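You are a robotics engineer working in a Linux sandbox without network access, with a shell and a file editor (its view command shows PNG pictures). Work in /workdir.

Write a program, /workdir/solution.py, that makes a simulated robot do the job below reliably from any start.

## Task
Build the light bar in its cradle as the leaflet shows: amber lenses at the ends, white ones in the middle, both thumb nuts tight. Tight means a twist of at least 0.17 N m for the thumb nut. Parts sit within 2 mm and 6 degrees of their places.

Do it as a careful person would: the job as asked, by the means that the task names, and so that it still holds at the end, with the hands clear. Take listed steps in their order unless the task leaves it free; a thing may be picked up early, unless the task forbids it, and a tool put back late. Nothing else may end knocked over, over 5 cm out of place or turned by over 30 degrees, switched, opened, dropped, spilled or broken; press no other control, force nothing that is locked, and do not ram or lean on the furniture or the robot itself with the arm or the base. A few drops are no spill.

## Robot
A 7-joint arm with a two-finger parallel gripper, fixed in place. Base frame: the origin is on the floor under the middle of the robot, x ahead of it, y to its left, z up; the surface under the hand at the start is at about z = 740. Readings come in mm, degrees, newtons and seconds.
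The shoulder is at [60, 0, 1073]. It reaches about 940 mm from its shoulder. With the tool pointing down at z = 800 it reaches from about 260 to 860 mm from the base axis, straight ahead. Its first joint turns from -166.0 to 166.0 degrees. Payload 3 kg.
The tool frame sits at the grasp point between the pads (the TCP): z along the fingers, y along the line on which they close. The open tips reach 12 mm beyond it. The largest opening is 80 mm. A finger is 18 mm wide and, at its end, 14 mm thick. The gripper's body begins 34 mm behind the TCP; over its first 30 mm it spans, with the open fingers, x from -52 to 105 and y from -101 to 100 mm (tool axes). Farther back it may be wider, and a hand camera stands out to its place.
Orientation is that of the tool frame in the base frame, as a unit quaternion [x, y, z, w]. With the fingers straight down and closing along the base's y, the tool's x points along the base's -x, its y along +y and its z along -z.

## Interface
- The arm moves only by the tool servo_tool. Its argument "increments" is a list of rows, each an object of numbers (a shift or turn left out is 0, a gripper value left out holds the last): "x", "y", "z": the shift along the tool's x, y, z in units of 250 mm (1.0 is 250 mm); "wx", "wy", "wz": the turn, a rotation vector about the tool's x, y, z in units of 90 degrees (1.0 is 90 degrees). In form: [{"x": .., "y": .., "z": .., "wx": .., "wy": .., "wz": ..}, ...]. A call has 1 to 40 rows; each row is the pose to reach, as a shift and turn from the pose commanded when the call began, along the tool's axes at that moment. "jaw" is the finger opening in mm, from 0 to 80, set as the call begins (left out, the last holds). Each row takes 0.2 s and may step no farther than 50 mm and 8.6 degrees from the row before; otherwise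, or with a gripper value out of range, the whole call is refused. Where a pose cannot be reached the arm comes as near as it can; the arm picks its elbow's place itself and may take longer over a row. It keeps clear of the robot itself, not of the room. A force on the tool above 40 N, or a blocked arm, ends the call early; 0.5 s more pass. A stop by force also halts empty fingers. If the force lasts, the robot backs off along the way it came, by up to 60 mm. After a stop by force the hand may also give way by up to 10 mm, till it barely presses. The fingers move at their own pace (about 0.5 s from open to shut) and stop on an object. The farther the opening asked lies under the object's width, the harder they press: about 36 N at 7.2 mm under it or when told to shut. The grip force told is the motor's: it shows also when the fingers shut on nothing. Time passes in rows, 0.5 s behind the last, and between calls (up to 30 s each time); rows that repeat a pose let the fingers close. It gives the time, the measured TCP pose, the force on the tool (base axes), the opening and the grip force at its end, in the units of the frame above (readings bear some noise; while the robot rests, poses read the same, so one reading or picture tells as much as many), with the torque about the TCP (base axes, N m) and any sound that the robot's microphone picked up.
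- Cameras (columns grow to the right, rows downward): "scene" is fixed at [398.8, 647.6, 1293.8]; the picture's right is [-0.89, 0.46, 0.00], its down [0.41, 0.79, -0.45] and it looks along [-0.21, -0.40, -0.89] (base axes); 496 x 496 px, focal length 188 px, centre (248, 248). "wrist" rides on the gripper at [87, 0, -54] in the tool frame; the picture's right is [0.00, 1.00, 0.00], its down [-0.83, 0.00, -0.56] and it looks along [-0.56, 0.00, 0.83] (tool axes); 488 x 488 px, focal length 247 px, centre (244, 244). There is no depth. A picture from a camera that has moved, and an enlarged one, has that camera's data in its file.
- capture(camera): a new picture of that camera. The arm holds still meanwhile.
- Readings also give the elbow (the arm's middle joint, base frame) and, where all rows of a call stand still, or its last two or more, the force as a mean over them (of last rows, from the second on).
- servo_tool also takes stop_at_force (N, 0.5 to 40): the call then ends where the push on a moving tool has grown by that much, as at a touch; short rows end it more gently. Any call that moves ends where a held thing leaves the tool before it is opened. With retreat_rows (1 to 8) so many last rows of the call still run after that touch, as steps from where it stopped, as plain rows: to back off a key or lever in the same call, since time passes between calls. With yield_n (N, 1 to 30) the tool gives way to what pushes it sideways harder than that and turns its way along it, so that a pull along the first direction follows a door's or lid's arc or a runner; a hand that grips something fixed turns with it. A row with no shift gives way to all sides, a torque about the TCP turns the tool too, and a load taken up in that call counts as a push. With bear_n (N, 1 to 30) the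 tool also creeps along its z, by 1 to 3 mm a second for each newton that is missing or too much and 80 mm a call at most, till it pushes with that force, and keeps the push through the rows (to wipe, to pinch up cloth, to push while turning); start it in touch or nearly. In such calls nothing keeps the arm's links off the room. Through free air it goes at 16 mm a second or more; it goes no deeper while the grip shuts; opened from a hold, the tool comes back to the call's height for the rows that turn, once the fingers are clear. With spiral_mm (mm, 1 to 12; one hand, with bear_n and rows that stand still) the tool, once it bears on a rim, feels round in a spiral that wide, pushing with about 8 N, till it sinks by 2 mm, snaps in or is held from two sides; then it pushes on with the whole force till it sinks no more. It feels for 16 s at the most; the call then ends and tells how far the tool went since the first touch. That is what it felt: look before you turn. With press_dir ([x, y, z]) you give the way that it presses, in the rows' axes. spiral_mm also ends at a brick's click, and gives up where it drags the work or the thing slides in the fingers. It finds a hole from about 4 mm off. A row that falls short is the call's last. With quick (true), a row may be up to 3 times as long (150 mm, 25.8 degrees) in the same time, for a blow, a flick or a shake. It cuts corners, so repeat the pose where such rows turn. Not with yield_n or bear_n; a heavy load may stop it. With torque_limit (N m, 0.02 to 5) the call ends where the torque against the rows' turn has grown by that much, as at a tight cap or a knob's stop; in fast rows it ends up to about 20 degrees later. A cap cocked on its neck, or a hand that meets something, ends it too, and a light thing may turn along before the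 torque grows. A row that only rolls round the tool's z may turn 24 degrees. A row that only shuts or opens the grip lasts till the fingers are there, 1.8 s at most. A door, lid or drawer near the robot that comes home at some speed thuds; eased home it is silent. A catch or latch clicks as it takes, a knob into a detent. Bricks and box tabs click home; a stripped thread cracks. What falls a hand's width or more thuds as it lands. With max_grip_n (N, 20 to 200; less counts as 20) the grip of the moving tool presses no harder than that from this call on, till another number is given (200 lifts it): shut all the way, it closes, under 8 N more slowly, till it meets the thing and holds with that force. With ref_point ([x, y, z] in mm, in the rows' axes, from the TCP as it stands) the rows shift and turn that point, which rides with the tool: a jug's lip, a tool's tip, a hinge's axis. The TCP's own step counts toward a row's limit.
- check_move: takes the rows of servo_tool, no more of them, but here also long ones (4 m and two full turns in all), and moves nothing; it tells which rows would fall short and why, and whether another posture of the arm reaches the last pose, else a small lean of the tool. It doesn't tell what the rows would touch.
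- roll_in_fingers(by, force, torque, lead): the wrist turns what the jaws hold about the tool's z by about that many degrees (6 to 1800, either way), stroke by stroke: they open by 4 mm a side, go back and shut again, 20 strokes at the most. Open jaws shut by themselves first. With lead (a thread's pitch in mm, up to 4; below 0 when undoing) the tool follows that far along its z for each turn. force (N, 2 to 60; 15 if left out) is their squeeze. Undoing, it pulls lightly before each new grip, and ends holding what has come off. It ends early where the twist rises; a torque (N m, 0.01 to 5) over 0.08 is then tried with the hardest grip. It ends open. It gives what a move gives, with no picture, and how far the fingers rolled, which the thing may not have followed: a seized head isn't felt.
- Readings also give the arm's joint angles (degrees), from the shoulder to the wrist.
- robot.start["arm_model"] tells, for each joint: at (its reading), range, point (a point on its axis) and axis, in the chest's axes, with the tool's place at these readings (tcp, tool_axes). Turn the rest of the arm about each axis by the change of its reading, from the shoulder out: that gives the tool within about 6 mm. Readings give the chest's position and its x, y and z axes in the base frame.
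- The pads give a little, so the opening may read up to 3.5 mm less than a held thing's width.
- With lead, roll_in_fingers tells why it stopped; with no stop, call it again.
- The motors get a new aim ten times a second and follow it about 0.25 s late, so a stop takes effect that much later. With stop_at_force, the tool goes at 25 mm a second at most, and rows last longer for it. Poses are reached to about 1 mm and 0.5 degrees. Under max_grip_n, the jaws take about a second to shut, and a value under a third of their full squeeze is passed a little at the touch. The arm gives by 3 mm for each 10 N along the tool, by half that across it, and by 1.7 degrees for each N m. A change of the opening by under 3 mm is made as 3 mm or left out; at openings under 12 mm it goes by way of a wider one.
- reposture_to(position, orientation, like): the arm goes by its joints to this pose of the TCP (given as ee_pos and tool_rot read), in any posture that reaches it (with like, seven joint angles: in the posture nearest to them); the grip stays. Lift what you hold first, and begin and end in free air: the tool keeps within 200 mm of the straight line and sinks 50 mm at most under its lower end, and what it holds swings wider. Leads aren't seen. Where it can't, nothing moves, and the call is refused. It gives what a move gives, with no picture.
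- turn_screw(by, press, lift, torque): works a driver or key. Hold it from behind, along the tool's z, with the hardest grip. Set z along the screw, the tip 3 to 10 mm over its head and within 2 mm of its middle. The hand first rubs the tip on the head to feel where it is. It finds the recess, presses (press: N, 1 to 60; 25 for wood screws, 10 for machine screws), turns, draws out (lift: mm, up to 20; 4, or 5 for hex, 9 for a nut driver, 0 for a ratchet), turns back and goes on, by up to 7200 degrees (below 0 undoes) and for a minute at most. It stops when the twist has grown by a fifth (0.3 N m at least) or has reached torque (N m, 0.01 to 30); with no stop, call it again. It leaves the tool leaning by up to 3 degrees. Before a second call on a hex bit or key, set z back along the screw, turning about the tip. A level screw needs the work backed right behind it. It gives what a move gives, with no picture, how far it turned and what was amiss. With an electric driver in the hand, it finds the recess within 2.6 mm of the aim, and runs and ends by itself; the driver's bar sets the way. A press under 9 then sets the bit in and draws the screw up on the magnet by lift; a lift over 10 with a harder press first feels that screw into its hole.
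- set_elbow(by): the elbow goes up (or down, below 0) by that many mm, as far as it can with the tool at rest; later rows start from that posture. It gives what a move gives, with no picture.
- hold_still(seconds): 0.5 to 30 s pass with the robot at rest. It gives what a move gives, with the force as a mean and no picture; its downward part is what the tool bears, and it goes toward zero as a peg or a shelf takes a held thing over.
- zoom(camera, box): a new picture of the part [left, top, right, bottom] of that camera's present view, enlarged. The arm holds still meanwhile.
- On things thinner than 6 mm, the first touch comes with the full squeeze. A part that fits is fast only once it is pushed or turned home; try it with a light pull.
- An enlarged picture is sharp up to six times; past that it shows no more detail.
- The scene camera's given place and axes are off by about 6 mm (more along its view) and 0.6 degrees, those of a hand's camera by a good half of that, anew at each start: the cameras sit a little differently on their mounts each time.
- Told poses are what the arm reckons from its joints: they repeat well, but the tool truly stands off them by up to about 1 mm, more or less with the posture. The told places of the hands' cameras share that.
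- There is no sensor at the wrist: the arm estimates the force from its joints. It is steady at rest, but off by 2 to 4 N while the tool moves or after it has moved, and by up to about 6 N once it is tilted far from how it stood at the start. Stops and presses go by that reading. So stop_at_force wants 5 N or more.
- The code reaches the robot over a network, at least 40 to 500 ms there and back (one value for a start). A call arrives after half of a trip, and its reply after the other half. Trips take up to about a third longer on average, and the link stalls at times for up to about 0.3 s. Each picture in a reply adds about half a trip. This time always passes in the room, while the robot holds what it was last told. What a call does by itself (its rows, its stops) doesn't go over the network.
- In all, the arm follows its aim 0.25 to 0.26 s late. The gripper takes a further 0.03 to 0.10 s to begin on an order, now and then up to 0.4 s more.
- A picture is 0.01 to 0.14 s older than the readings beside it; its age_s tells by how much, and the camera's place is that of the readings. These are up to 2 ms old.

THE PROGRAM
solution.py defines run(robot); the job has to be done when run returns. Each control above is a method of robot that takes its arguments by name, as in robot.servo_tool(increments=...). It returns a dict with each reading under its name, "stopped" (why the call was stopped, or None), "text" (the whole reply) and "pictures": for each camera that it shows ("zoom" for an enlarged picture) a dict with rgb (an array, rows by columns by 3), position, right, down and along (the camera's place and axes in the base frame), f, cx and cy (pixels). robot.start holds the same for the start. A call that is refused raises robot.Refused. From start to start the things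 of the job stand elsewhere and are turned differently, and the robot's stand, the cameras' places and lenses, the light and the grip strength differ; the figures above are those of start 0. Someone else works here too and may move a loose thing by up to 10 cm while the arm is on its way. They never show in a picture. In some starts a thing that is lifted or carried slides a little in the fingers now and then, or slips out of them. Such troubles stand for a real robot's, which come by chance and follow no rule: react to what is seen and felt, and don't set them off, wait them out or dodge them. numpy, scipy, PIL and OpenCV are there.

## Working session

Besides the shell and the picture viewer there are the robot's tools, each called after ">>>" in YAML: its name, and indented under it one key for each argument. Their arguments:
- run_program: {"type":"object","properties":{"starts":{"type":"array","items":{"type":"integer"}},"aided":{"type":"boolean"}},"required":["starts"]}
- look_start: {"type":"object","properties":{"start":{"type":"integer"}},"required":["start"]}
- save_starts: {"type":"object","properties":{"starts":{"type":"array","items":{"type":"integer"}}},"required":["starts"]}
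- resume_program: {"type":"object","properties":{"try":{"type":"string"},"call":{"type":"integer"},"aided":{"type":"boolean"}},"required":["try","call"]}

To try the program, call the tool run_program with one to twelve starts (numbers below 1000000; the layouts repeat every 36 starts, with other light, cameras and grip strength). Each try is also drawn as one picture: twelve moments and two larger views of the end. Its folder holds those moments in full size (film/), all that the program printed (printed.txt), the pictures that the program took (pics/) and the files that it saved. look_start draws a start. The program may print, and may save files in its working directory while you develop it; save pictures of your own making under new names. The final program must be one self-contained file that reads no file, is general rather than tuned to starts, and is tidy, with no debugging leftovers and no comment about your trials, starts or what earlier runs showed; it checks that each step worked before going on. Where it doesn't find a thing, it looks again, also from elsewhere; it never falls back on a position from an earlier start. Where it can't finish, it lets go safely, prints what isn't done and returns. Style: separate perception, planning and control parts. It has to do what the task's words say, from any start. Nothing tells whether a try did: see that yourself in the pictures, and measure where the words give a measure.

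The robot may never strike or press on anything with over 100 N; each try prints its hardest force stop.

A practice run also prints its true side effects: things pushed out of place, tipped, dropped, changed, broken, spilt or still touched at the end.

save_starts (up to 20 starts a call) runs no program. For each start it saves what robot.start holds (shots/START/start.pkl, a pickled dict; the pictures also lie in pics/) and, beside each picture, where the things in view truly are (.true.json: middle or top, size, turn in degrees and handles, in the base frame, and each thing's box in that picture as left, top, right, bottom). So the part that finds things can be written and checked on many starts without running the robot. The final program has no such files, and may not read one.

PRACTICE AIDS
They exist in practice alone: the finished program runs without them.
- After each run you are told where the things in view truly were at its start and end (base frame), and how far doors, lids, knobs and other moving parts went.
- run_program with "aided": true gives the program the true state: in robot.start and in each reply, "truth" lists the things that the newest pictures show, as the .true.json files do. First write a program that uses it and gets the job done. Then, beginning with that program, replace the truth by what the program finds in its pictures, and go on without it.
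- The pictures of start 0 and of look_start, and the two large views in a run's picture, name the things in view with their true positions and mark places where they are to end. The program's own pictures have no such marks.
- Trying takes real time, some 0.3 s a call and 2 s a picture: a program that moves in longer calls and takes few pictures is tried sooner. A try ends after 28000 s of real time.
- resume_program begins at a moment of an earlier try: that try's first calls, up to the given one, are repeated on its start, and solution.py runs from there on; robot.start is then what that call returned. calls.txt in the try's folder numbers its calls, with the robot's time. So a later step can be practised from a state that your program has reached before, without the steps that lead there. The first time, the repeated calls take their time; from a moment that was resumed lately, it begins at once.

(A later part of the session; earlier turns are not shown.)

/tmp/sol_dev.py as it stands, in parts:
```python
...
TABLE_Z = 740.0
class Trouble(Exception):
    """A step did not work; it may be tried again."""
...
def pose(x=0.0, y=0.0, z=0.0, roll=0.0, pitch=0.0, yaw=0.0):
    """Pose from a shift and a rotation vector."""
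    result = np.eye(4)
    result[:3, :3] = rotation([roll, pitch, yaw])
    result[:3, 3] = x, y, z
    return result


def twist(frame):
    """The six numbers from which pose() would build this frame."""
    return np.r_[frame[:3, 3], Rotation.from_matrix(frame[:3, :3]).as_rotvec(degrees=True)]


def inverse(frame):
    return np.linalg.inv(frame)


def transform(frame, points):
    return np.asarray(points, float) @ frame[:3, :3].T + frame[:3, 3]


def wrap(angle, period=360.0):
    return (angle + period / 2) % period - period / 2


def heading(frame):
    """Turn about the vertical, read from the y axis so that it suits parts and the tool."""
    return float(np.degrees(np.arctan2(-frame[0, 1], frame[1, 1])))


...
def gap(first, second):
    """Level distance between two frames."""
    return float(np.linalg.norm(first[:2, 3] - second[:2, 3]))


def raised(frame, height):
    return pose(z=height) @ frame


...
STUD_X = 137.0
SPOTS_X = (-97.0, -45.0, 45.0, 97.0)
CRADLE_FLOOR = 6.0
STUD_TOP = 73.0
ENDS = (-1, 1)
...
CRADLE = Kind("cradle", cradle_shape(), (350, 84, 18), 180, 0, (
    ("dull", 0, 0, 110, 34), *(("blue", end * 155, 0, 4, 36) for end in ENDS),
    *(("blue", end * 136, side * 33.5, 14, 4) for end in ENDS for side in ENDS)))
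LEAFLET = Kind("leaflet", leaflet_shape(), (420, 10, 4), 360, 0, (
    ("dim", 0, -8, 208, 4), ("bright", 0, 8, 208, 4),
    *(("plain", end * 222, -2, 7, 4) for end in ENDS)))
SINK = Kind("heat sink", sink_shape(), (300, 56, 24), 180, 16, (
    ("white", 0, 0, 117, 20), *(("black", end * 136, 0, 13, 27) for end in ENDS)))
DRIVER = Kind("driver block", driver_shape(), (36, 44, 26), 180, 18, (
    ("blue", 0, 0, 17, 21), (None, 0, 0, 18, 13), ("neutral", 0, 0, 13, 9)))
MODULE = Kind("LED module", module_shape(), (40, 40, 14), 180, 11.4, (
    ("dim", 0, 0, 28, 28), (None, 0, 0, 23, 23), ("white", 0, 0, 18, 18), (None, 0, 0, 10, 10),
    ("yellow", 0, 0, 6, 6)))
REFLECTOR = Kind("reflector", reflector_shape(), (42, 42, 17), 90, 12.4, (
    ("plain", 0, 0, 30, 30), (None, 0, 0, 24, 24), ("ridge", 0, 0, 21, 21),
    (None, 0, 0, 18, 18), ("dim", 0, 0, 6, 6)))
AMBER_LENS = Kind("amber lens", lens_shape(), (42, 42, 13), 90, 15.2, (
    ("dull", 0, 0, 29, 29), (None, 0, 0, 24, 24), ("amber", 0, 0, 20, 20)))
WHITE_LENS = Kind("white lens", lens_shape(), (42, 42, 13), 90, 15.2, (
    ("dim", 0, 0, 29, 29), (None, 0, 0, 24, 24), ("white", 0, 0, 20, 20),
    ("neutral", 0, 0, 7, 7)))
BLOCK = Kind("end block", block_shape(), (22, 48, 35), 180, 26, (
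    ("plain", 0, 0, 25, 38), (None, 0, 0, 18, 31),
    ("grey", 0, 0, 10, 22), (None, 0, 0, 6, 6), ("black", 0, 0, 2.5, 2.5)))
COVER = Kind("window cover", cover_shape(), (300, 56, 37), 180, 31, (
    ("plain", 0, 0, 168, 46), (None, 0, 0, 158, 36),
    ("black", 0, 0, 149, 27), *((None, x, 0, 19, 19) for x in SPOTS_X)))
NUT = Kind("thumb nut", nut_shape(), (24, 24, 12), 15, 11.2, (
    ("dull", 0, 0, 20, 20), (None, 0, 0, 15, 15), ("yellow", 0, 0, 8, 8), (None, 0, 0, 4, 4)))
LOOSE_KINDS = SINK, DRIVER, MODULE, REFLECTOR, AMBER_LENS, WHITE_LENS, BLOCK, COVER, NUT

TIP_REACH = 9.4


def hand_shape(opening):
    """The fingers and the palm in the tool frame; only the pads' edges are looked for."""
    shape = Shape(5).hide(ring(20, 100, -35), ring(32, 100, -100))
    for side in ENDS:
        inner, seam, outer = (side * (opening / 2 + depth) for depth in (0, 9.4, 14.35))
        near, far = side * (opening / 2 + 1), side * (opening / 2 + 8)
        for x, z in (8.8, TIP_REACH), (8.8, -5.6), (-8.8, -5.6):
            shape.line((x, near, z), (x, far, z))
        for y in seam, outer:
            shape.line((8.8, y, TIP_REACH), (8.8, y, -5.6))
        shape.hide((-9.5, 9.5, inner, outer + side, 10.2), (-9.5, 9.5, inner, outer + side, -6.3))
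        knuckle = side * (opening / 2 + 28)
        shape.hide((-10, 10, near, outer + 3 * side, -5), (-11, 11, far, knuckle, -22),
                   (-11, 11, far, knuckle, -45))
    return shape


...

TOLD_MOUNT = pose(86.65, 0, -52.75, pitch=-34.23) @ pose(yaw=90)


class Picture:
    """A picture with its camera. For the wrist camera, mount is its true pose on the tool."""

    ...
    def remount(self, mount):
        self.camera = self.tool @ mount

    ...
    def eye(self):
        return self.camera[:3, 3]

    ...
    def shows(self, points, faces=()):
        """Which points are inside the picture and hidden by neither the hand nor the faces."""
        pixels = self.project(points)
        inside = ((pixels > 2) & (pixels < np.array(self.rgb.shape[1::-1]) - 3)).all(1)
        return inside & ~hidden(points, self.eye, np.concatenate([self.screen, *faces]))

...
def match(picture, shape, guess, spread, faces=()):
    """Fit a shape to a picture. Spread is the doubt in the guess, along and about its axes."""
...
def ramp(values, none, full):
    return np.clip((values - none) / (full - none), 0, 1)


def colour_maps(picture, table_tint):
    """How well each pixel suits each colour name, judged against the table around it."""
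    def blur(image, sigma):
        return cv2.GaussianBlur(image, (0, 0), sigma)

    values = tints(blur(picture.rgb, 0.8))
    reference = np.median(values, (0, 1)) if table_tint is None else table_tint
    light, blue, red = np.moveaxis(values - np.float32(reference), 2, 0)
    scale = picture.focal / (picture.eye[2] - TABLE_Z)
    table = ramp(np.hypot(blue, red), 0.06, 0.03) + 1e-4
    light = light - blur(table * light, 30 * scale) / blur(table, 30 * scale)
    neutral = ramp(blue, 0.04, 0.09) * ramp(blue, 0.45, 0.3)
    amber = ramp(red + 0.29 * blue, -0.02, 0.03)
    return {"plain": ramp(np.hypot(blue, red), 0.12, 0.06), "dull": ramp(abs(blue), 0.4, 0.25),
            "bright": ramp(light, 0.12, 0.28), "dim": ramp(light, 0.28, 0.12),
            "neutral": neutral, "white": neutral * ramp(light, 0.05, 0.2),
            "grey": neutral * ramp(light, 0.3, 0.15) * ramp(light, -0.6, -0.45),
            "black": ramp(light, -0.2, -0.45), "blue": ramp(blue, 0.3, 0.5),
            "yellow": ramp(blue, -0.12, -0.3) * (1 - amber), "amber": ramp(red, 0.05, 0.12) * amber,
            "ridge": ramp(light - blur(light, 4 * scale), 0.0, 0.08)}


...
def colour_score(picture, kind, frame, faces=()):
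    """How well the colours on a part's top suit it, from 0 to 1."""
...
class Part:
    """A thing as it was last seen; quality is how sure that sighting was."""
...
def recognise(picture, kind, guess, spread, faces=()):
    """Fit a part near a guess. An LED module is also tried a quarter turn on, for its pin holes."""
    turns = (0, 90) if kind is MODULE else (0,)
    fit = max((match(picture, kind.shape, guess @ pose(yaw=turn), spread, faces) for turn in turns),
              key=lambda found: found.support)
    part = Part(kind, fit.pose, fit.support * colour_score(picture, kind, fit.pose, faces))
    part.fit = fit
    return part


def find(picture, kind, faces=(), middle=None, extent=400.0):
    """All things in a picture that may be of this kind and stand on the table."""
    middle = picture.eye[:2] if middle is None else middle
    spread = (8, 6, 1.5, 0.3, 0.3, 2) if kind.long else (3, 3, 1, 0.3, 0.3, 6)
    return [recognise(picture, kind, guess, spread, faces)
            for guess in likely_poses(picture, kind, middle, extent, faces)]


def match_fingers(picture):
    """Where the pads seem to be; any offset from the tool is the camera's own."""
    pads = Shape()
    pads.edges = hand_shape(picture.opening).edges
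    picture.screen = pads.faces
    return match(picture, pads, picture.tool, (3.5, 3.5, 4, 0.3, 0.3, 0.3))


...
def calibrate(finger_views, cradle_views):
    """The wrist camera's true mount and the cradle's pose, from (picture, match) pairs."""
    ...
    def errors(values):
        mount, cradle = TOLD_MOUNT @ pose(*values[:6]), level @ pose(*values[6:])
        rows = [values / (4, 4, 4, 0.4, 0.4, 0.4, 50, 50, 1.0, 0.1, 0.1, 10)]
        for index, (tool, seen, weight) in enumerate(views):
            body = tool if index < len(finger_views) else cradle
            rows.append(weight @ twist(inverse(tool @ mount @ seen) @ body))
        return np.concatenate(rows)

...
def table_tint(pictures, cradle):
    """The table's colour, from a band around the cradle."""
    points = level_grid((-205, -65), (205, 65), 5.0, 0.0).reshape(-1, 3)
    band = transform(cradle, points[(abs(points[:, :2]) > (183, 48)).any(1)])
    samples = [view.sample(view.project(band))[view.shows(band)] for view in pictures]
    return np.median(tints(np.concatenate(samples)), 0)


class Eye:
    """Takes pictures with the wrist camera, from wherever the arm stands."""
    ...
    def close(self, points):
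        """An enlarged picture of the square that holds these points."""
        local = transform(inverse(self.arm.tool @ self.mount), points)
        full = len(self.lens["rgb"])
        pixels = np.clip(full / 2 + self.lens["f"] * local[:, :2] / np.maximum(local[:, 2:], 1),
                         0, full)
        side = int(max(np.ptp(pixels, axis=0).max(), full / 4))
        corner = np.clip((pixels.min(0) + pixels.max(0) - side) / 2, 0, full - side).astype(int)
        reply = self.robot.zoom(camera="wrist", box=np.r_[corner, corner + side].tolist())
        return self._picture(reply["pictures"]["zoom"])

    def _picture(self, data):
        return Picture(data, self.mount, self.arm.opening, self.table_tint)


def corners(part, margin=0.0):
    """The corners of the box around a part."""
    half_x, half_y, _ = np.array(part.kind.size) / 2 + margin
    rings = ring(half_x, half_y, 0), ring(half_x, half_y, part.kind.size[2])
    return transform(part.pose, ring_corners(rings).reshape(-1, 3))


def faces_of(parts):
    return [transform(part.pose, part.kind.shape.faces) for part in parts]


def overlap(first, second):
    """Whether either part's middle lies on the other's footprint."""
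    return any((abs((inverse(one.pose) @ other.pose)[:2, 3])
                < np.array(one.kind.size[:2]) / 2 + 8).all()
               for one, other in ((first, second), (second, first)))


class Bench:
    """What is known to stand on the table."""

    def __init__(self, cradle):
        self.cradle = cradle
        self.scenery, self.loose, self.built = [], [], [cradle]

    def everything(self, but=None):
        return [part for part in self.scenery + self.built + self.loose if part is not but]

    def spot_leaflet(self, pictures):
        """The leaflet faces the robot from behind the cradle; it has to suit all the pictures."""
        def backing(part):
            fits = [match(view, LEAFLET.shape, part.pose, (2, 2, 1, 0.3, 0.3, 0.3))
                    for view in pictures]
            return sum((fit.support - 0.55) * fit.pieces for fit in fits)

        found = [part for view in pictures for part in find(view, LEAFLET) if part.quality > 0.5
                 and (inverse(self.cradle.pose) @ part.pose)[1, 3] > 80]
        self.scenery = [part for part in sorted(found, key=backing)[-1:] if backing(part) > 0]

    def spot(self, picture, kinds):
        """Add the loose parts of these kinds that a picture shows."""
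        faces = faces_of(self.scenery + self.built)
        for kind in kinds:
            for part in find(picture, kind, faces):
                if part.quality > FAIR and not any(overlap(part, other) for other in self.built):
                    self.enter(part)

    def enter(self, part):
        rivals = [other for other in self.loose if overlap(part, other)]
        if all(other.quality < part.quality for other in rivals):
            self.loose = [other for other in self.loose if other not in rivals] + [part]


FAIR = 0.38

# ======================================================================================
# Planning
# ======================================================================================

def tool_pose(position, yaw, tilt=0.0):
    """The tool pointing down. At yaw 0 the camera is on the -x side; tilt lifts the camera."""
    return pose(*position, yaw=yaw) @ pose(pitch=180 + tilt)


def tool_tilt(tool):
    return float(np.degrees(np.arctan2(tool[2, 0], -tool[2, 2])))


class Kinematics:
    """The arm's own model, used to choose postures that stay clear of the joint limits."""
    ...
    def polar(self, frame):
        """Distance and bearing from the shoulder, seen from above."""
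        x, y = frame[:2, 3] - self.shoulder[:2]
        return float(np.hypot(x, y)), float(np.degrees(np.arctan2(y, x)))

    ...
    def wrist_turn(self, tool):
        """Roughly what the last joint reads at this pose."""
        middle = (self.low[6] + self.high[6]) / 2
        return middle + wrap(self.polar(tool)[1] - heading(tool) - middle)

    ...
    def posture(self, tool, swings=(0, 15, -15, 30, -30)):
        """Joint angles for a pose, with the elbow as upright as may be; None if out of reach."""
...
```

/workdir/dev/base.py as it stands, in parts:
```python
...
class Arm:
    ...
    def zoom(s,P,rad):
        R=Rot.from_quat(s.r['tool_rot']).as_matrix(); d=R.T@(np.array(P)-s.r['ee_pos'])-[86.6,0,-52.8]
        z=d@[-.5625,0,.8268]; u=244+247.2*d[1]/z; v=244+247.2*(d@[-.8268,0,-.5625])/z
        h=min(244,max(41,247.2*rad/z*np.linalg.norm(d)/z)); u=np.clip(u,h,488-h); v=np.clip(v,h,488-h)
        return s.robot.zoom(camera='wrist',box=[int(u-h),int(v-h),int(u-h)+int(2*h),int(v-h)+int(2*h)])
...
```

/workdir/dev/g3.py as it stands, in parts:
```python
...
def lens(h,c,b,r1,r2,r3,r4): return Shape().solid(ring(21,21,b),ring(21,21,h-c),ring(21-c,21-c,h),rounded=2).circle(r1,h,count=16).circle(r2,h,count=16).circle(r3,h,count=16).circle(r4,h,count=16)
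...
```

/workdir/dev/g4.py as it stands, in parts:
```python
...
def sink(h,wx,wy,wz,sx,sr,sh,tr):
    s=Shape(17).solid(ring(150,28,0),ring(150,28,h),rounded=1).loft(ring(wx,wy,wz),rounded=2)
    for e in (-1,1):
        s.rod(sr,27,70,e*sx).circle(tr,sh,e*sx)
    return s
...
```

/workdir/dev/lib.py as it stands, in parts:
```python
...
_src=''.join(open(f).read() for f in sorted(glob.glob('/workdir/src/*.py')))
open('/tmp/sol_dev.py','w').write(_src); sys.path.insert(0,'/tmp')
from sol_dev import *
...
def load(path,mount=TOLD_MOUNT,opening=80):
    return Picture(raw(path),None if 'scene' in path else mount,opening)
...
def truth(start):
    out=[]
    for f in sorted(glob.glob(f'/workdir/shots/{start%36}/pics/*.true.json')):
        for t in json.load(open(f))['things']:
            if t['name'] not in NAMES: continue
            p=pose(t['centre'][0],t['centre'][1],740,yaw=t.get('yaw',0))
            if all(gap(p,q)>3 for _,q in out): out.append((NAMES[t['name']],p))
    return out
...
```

View /workdir/view/a.png

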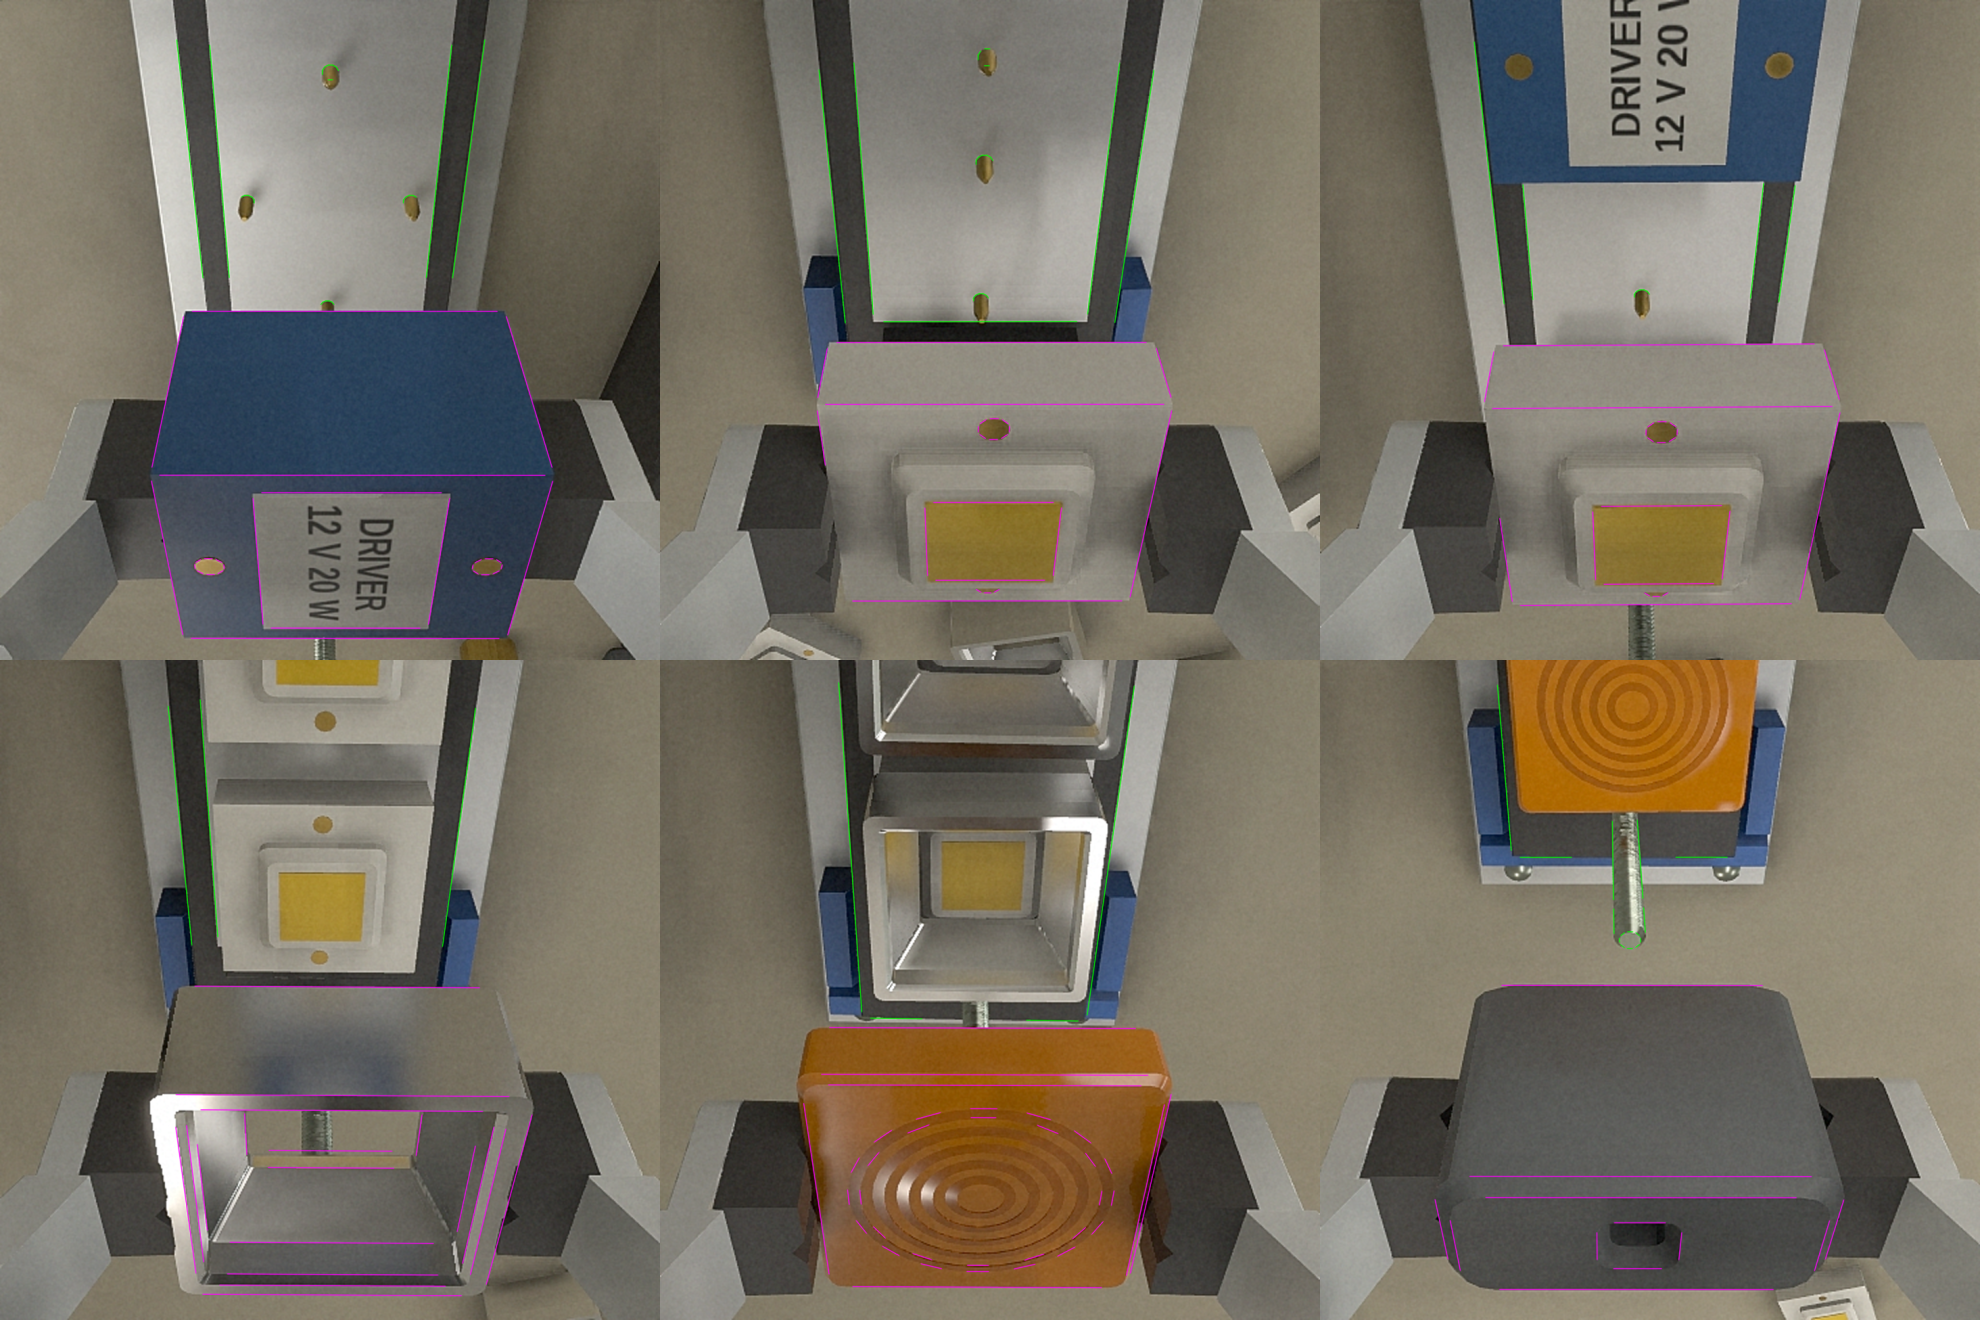

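```bash
cd /workdir && python3 - <<'EOF'
s=open('src/20_parts.py').read()
s=s.replace("TIP_REACH = 9.4\n","TIP_REACH = 12.3\n").replace("(8.8, TIP_REACH), (8.8, -5.6)","(8.8, 9.4), (8.8, -5.6)").replace("(8.8, y, TIP_REACH)","(8.8, y, 9.4)")
s=s.replace("180, 11.4,","180, 14,").replace("90, 12.4,","90, 14,").replace("90, 15.2,","90, 16.5,").replace("15, 11.2,","15, 14,")
open('src/20_parts.py','w').write(s)
s=open('src/35_find.py').read()
s=s.replace("neutral = ramp(blue, 0.04, 0.09) * ramp(blue, 0.45, 0.3)","neutral = ramp(blue, 0.04, 0.09) * ramp(blue, 0.45, 0.3) * ramp(red, 0.04, 0.01)")
s=s.replace('''    part = Part(kind, fit.pose, fit.support * colour_score(picture, kind, fit.pose, faces))
    part.fit = fit
    return part
''','''    return Part(kind, fit.pose, fit.support * colour_score(picture, kind, fit.pose, faces))
''')
open('src/35_find.py','w').write(s)
s=open('src/30_match.py').read()
s+='''

def match_widely(picture, shape, guess, spread, faces=(), tries=12):
    """Like match, for a guess that may be far off."""
    spread = np.array(spread, float)
    offsets = np.random.default_rng(0).normal(size=(tries, 6)) * spread
    offsets[0] = 0
    fits = [match(picture, shape, guess @ pose(*offset), spread / 2, faces) for offset in offsets]
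    best = max(fits, key=lambda fit: fit.support * fit.pieces / (fit.pieces + 8))
    return match(picture, shape, best.pose, spread / 4, faces)
'''
open('src/30_match.py','w').write(s)

s=open('src/40_bench.py').read()
a=s.index('class Bench')
s=s[:a]+'''class Bench:
    """What is known to stand on the table. The bar's frame is that of the seated heat sink."""

    def __init__(self, cradle):
        self.cradle = Part(CRADLE, cradle)
        self.bar = cradle @ pose(z=CRADLE_FLOOR)
        self.scenery, self.loose, self.done = [], [], []

    def seated(self, step):
        return Part(step.kind, self.bar @ pose(step.x, 0, step.z))

    @property
    def built(self):
        return [self.cradle, *map(self.seated, self.done)]

    def everything(self, but=None):
        return [part for part in self.scenery + self.built + self.loose if part is not but]

    def spot_leaflet(self, pictures):
        """The leaflet stands behind the cradle and has to suit all the pictures."""
        def backing(part):
            fits = [match(view, LEAFLET.shape, part.pose, (2, 2, 1, 0.3, 0.3, 0.3))
                    for view in pictures]
            return sum((fit.support - 0.55) * fit.pieces for fit in fits)

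        found = [part for view in pictures for part in find(view, LEAFLET) if part.quality > 0.4
                 and (inverse(self.cradle.pose) @ part.pose)[1, 3] > 80]
        if found:
            rough = max(found, key=backing).pose
            best = max((Part(LEAFLET, rough @ pose(x)) for x in range(-90, 91, 6)), key=backing)
            self.scenery = [best] if backing(best) > 0 else []

    def spot(self, picture, kinds):
        """Add the loose parts of these kinds that a picture shows."""
        faces = faces_of(self.scenery + self.built)
        for kind in kinds:
            for part in find(picture, kind, faces):
                if part.quality > FAIR and not any(overlap(part, other) for other in self.built):
                    self.enter(part)

    def enter(self, part):
        rivals = [other for other in self.loose if overlap(part, other)]
        if all(other.quality < part.quality for other in rivals):
            self.loose = [other for other in self.loose if other not in rivals] + [part]

    def forget_missing(self, picture):
        """Strike off the loose parts that should be in plain view and are not."""
        for part in list(self.loose):
            if picture.shows(corners(part)[4:], faces_of(self.everything(part))).all():
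                if recognise(picture, part.kind, part.pose, STANDING).quality < 0.8 * FAIR:
                    self.loose.remove(part)

    def confirm(self, picture, part):
        """Sharpen a loose part's pose from close by, or strike it off if it is not there."""
        seen = recognise(picture, part.kind, part.pose, STANDING, faces_of(self.everything(part)))
        note('look', twist(inverse(part.pose) @ seen.pose), round(seen.quality, 2))  #DEV
        part.pose, part.quality = seen.pose, seen.quality
        if seen.quality < FAIR:
            self.loose.remove(part)
        return seen.quality >= FAIR

    def measure_bar(self, picture, others=()):
        """Follow the heat sink, which has a little play in the cradle."""
        faces = faces_of([part for part in [*self.built, *others] if part.kind is not SINK])
        fit = match(picture, SINK.shape, self.bar, (0.5, 0.5, 0.2, 0.05, 0.05, 0.15), faces)
        if fit.support > 0.6:
            x, y, *_, yaw = twist(inverse(self.cradle.pose) @ fit.pose)
            self.bar = self.cradle.pose @ pose(x, y, CRADLE_FLOOR, yaw=yaw)
        note('bar', twist(inverse(self.cradle.pose) @ fit.pose), round(fit.support, 2), fit.pieces)  #DEV

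    def measure_seat(self, picture, step, held):
        """Where to aim: between the part's place on the bar and the part that it rests on."""
        if self.done:
            self.measure_bar(picture, [held])
        seat = self.seated(step).pose
        if step.base:
            base = self.seated(step.base)
            others = [self.seated(other) for other in self.done if other is not step.base]
            fit = match(picture, base.kind.shape, base.pose, (0.7, 0.7, 0.3, 0.1, 0.1, 0.7),
                        faces_of([held, *others]))
            note('base', twist(inverse(base.pose) @ fit.pose), round(fit.support, 2), fit.pieces)  #DEV
            if fit.support > 0.6:
                x, y, *_, yaw = twist(inverse(base.pose) @ fit.pose) / 2
                seat = seat @ pose(x, y, yaw=yaw)
        return seat

    def measure_placed(self, picture, step):
        """How a placed part sits against its place on the bar; None if it is not seen there."""
        seat = self.seated(step).pose
        others = [self.cradle, *(self.seated(other) for other in self.done if other is not step)]
        fit = match_widely(picture, step.kind.shape, seat, (2, 2, 4, 2, 2, 3), faces_of(others))
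        note('placed', twist(inverse(seat) @ fit.pose), round(fit.support, 2), fit.pieces)  #DEV
        return inverse(seat) @ fit.pose if fit.support > SEEN else None
'''
s=s.replace('''        reply = self.robot.zoom(camera="wrist", box=np.r_[corner, corner + side].tolist())
        return self._picture(reply["pictures"]["zoom"])
''','''        return self._zoom(np.r_[corner, corner + side].tolist())

    def halves(self):
        """Two enlarged pictures of the view above the fingers."""
        full = len(self.lens["rgb"])
        side = int(0.62 * full)
        return [self._zoom([left, 10, left + side, 10 + side]) for left in (0, full - side)]

    def _zoom(self, box):
        return self._picture(self.robot.zoom(camera="wrist", box=box)["pictures"]["zoom"])
''')
open('src/40_bench.py','w').write(s)
s=open('src/30_match.py').read()
s=s.replace('''@ pose(yaw=90)
''','''@ pose(yaw=90)
SEEN = 0.47  # least share of its edges that a part must show
FAIR = 0.38  # least quality of a sighting, by edges and colours together
STANDING = (2, 2, 1, 0.3, 0.3, 2)  # doubt in the pose of a part that was seen on the table
''',1)
open('src/30_match.py','w').write(s)
EOF
sed -i 's/^CRADLE_FLOOR = 6.0/CRADLE_FLOOR = 6.3/' src/20_parts.py
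cat > src/55_plan.py <<'EOF'


@dataclass(eq=False)
class Step:
    """Put a part at x and z on the bar. It meets its first guide at entry above that seat."""
    kind: Kind
    x: float
    z: float
    entry: float
    base: "Step | None" = None

    def __str__(self):
        return self.kind.name + (f" at {self.x:+.0f} mm" if self.x else "")


def leaflet_steps():
    modules = [Step(MODULE, x, 24, 7) for x in SPOTS_X]
    reflectors = [Step(REFLECTOR, module.x, 34, 4, module) for module in modules]
    colours = AMBER_LENS, WHITE_LENS, WHITE_LENS, AMBER_LENS
    return [Step(SINK, 0, 0, 12), Step(DRIVER, 0, 24, 7), *modules, *reflectors,
            *(Step(kind, base.x, 46, 5, base) for kind, base in zip(colours, reflectors)),
            *(Step(BLOCK, end * STUD_X, 24, STUD_TOP - 24) for end in ENDS), Step(COVER, 0, 25, 34),
            *(Step(NUT, end * STUD_X, 62, STUD_TOP - 62) for end in ENDS)]


def is_home(kind, offset, proud):
    """Whether a part with this offset from its seat is in, no corner higher than proud."""
    return (offset is not None and gap(offset, pose()) < 1.8
            and corners(Part(kind, offset))[:4, 2].max() < proud
            and (kind is NUT or abs(heading(offset)) < 5))


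@cache
def surface_points(kind):
    """Points all over a kind's faces, to keep the hand clear of."""
    spacing = 14.0 if kind is LEAFLET else 5.0
    clouds = []
    for a, b, c, d in kind.shape.faces:
        u, v = (np.linspace(0, 1, int(np.linalg.norm(side) / spacing) + 2)[:, None]
                for side in (b - a, d - a))
        near, far = a + u * (b - a), d + u * (c - d)
        clouds.append((near + v[:, None] * (far - near)).reshape(-1, 3))
    points = np.concatenate(clouds)
    return points[np.unique(np.rint(points / 2.5), axis=0, return_index=True)[1]]


def cloud_of(parts):
    return np.concatenate([transform(part.pose, surface_points(part.kind)) for part in parts])


def finger_boxes(opening):
    """One finger as boxes (x0, x1, y0, y1, z0, z1) in the tool frame."""
    inner = opening / 2
    return np.array([(-9, 9, inner, inner + 14.5, -6, TIP_REACH),
                     (-10, 10, inner + 3, inner + 22, -14, -6),
                     (-11, 11, inner + 3, inner + 28, -35, -14)])


BODY_BOXES = np.array([(-24, 24, 0, 101, -64, -34), (-52, 34, 0, 104, -110, -48),
                       (34, 107, 0, 48, -110, -36), (-75, 75, 0, 75, -330, -110)])


def box_clearance(boxes, points):
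    """Least distance from the points to the boxes; below zero inside."""
    beyond = np.maximum(boxes[:, None, ::2] - points, points - boxes[:, None, 1::2])
    distances = np.linalg.norm(np.maximum(beyond, 0), axis=2) + np.minimum(beyond.max(2), 0)
    return float(distances.min(initial=50.0))


def clearance(tool, opening, cloud):
    """Room around the hand. Its body, known less exactly than the fingers, needs 3 mm more."""
    points = transform(inverse(tool), cloud)
    points[:, 1] = abs(points[:, 1])
    points = points[(abs(points[:, 0]) < 125) & (points[:, 1] < 125) & (points[:, 2] < 30)]
    body_corners = [corner for box in BODY_BOXES for corner in
                    itertools.product(box[:2], (-box[3], box[3]), box[4:])]
    body = min(box_clearance(BODY_BOXES, points[points[:, 2] < -15]),
               transform(tool, body_corners)[:, 2].min() - TABLE_Z)
    return min(body - 3, box_clearance(finger_boxes(opening), points[abs(points[:, 0]) < 30]))


def reachable(kinematics, tool):
    """Whether the arm can come down to this pose from above."""
    return all(kinematics.posture(raised(tool, height)) is not None for height in (-3, 75))


@dataclass
class Grasp:
    tool: np.ndarray
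    width: float
    opening: float
    cost: float


def plan_grasps(kinematics, part, cloud, wrist):
    """Grasps of a part, best first: upright, across the bar, roomy, and near this wrist turn."""
    options = []
    kind = part.kind
    for turn, tilt in itertools.product(range(0, 360, 30 if kind is NUT else 90),
                                        (0, 10, -10, 20, -20, 30, 40)):
        width = kind.size[0 if turn % 180 == 90 else 1]
        sine, cosine = np.sin(np.radians(tilt)), np.cos(np.radians(tilt))
        height = max(kind.grip_z, 2 + TIP_REACH * cosine + 9 * abs(sine))
        tool = tool_pose(part.pose[:3, 3] + [0, 0, height], heading(part.pose) + turn, tilt)
        cost = abs(tilt) + 25 * bool(turn % kind.symmetry) + 8 * (tilt < 0)
        cost += 0.02 * abs(kinematics.wrist_turn(tool) - wrist)
        for slack in (7, 3.5) if width < 60 else ():
            room = min(clearance(tool, width + 2 * slack, cloud), slack)
            if room > 1:
                options.append(Grasp(tool, width, width + 2 * slack, cost + 50 / room))
            if room >= slack:
                break
    return (grasp for grasp in sorted(options, key=lambda grasp: grasp.cost)
            if reachable(kinematics, grasp.tool))


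def plan_placing(kinematics, step, seat, held, opening, cloud):
    """The held part's frame, renamed by its symmetry so that the hand fits; None if it cannot.

    The camera is best kept over the middle of the bar, away from the studs.
    """
    options = []
    for turn in np.arange(0, 360, step.kind.symmetry):
        tool = seat @ inverse(held @ pose(yaw=turn))
        room = clearance(raised(tool, 2), opening + 2, cloud)
        outward = np.sign(step.x + 1) * (inverse(seat) @ tool)[0, 0]
        if room > 0 and abs(tool_tilt(tool)) < (4 if step.kind is NUT else 25):
            options.append((min(room, 3) - outward, turn, tool))
    for _, turn, tool in sorted(options, key=lambda option: -option[0]):
        if reachable(kinematics, tool):
            return held @ pose(yaw=turn)
    return None


def plan_parking(kinematics, bench, kind, held, tool):
    """A tool pose that sets a held part on a free spot by the cradle, to be taken anew."""
    cloud = cloud_of(bench.everything())
    half_x, half_y = np.array(kind.size[:2]) / 2 + (10 if kind.long else 26)
    footprint = np.array([(-half_x, half_x, -half_y, half_y, -5, 80)])
    options = []
    for x, y, yaw in itertools.product(range(-350, 351, 25), range(-110, 151, 20),
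                                       range(0, 360, 180 if kind.long else 45)):
        spot = bench.cradle.pose @ pose(x, y, yaw=yaw)
        goal = spot @ inverse(held)
        if kind.long or 340 < kinematics.polar(spot)[0] < 720:
            roll = abs(kinematics.wrist_turn(goal) - kinematics.wrist_turn(tool))
            options.append((gap(goal, tool) + roll, spot, goal))
    for _, spot, goal in sorted(options, key=lambda option: option[0]):
        if (box_clearance(footprint, transform(inverse(spot), cloud)) > 0
                and clearance(goal, 70, cloud) > 3 and reachable(kinematics, goal)):
            return goal
    return None


def route(kinematics, start, goal):
    """A path of tool poses that bends around the robot and keeps within the wrist's range."""
    first, last = (np.array([*kinematics.polar(tool), tool[2, 3], kinematics.wrist_turn(tool),
                             tool_tilt(tool)]) for tool in (start, goal))
    _, sweep, _, roll, tip = last - first
    count = int(max(gap(start, goal) / 32, np.hypot(sweep - roll, tip) / 7.4)) + 2
    return [tool_pose(kinematics.place(distance, bearing, z), bearing - wrist, tilt)
            for distance, bearing, z, wrist, tilt in np.linspace(first, last, count)]


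def plan_carry(kinematics, start, goal, kind, held, cloud):
    """A route on which the held part and the hand pass just clear of what stands below."""
    path, heights = route(kinematics, start, goal), []
    for tool in path:
        lowest = min(corners(Part(kind, tool @ held))[:, 2].min(), tool[2, 3] - 15)
        below = transform(inverse(tool @ held), cloud)[:, :2]
        below = cloud[(abs(below) < np.array(kind.size[:2]) / 2 + 25).all(1), 2]
        lift = below.max(initial=TABLE_Z + 38) + (30 if kind.long else 14) - lowest
        while clearance(raised(tool, lift), 60, cloud) < 8 and lift < 300:
            lift += 10
        heights.append(tool[2, 3] + lift)
    heights[-1] = max(heights[-1], goal[2, 3])
    heights = ndimage.grey_dilation(heights, structure=[-40, -20, 0, 0, 0, -20, -40], mode="nearest")
    return [raised(tool, z - tool[2, 3]) for tool, z in zip(path, heights)] + [goal]


def plan_entry(step, seat, held, wobble):
    """Tool poses that lower a part into its seat: slowly at both ends, wobbling at the first."""
    if wobble:
        sway = (0, 0, 0.5) if step.kind.long else (wobble, wobble, 0)
        phases = np.arange(12) * np.pi / 3
        start = [pose(sway[0] * np.cos(phase), sway[1] * np.sin(phase), height,
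                      yaw=sway[2] * np.sin(phase))
                 for phase, height in zip(phases, step.entry + np.linspace(1, -3, 12))]
    else:
        start = [pose(z=step.entry + height) for height in (1, -1, -3)]
    finish = [pose(z=height) for height in (5, 3, 1, -1, -3) if height < step.entry - 3]
    offsets = [pose(z=step.entry + 15), pose(z=step.entry + 3), *start, *finish]
    return [seat @ offset @ inverse(held) for offset in offsets]
EOF
cat > src/70_arm.py <<'EOF'


# ======================================================================================
# Control
# ======================================================================================

TRAVEL_Z = TABLE_Z + 140


class Arm:
    """Moves the tool, and keeps track of the commanded pose from which all rows are reckoned."""

    def __init__(self, robot, kinematics):
        self.robot, self.kinematics = robot, kinematics
        self.reading = robot.start
        self.aim = self.tool

    @property
    def tool(self):
        frame = pose(*self.reading["ee_pos"])
        frame[:3, :3] = Rotation.from_quat(self.reading["tool_rot"]).as_matrix()
        return frame

    @property
    def opening(self):
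        return self.reading["gripper_width"]

    def grips(self, width):
        return self.reading["finger_force"] > 8 and -4 < self.opening - width < 2.5

    def follow(self, waypoints, pause=0, **options):
        """Go straight through the waypoints; false if the arm was stopped or fell short."""
        poses = [self.aim] * pause + subdivide([self.aim, *waypoints], 40, 8)
        names, scale = ("x", "y", "z", "wx", "wy", "wz"), np.repeat([250.0, 90.0], 3)
        while poses:
            changes = [twist(inverse(self.aim) @ aim) for aim in poses[:40]]
            changes = list(itertools.takewhile(lambda row: np.linalg.norm(row[3:]) < 165, changes))
            rows = [dict(zip(names, (change / scale).tolist())) for change in changes]
            path, poses = [self.aim, *poses[:len(rows)]], poses[len(rows):]
            if not self._note(self.robot.servo_tool(increments=rows, **options), path):
                return False
        return True

    def jaws(self, opening):
        return self.follow([], pause=3, jaw=float(np.clip(opening, 0, 80)))

    def rise(self, z=TRAVEL_Z, **options):
        """Go straight up, and a little outward where the robot's own body is near."""
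        distance, bearing = self.kinematics.polar(self.aim)
        lift = z - self.aim[2, 3]
        if lift > 1:
            top = raised(self.aim, lift)
            top[:3, 3] = self.kinematics.place(max(distance, 320), bearing, z)
            self.follow([raised(self.aim, min(lift, 75)), top], **options)

    def swing(self, goal):
        """Go by the joints, which also brings the elbow back upright."""
        joints = self.kinematics.posture(goal)
        if joints is None:
            return False
        try:
            return self._note(self.robot.reposture_to(
                position=goal[:3, 3].tolist(), like=joints.tolist(),
                orientation=Rotation.from_matrix(goal[:3, :3]).as_quat().tolist()), [goal, goal])
        except self.robot.Refused as refusal:
            note('!! refused', refusal)  #DEV
            return False

    def travel(self, goal):
        """Take the empty hand to a pose, above everything on the table."""
        distance, bearing = self.kinematics.polar(goal)
        above = goal.copy()
        above[:3, 3] = self.kinematics.place(max(distance, 320), bearing, max(goal[2, 3], TRAVEL_Z))
        self.rise()
        if not (self.swing(above) or self.follow(route(self.kinematics, self.aim, above))):
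            return False
        return np.allclose(above, goal) and self.opening > 75 or self.follow([goal], jaw=80.0)

    def roll(self, **options):
        self.reading = self.robot.roll_in_fingers(**options)
        self.aim = self.tool
        return self.reading["stopped"] or ""

    def _note(self, reading, path):
        """Keep a reply and work out the commanded pose; true if the move ran to its end."""
        self.reading = reading
        stopped = reading["stopped"] or ""
        if "on the row's line" in stopped:
            fine = subdivide(path, 0.3, 0.3)
            self.aim = min(fine, key=lambda aim: np.linalg.norm(aim[:3, 3] - reading["ee_pos"]))
        else:
            self.aim = path[-1]
        error = twist(inverse(self.aim) @ self.tool)
        short = np.linalg.norm(error[:3]) > 6 or np.linalg.norm(error[3:]) > 3
        short = short or "as far as the arm can" in reading["text"]
        if short or stopped and "on the row's line" not in stopped:
            note('!! stop', error, [l for l in reading['text'].split('\n') if l.split(':')[0] not in QUIET])  #DEV
            self.aim = self.tool
        return not (stopped or short)


def subdivide(waypoints, step, turn):
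    """Poses along straight lines through the waypoints, leaving out the first."""
    poses = []
    for start, end in zip(waypoints, waypoints[1:]):
        change = twist(inverse(start) @ end)
        parts = max(np.linalg.norm(change[:3]) / step, np.linalg.norm(change[3:]) / turn)
        count = max(1, int(np.ceil(parts)))
        poses += [start @ pose(*change * (index + 1) / count) for index in range(count)]
    return poses
EOF
cat > src/80_build.py <<'EOF'


class Scout:
    """Takes the empty hand about to look at the table."""

    def __init__(self, robot, kinematics, arm, eye):
        self.robot, self.kinematics, self.arm, self.eye = robot, kinematics, arm, eye

    def find_cradle(self):
        """Its rough pose, with y pointing away from the robot."""
        for picture in self._overviews():
            found = find(picture, CRADLE, middle=np.array([400.0, 0.0]), extent=700.0)
            best = max(found, key=lambda part: part.quality, default=None)
            if best and best.quality > FAIR:
                across = self.kinematics.polar(best.pose)[1] - 90
                yaw = across + wrap(heading(best.pose) - across, 180)
                return pose(*best.pose[:2, 3], TABLE_Z, yaw=yaw)
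        raise Trouble("the cradle is nowhere to be seen")

    def _overviews(self):
        yield Picture(self.robot.start["pictures"]["scene"])
        yield self.eye.wide()
        self.arm.rise(TABLE_Z + 300)
        start = self.arm.tool
        for turn in -90, 0, 90, 180:
            self.arm.swing(tool_pose(start[:3, 3], self.kinematics.polar(start)[1] + turn))
            yield self.eye.wide()
            yield Picture(self.robot.capture(camera="scene")["pictures"]["scene"])

    def tour(self, cradle, stops=(300, 60, -180, -420), turn=180):
        """Wide and enlarged pictures from high above the line of the cradle."""
        wides, halves = [], []
        self.arm.rise(TABLE_Z + 290)
        places = [cradle @ pose(x) for x in stops]
        if gap(places[0], self.arm.tool) > gap(places[-1], self.arm.tool):
            places.reverse()
        for distance, bearing in map(self.kinematics.polar, places):
            position = self.kinematics.place(min(distance, 700), bearing, TABLE_Z + 290)
            self.arm.travel(tool_pose(position, heading(cradle) + turn, 20))
            wides.append(self.eye.wide())
            halves += self.eye.halves()
        return wides, halves

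    def calibrate_camera(self, cradle):
        """Look at the fingers and, from three sides, at the cradle. Gives the cradle's pose."""
        finger_views, cradle_views = [], []
        for turn, x, z in (180, 60, 140), (90, 0, 160), (0, -60, 140):
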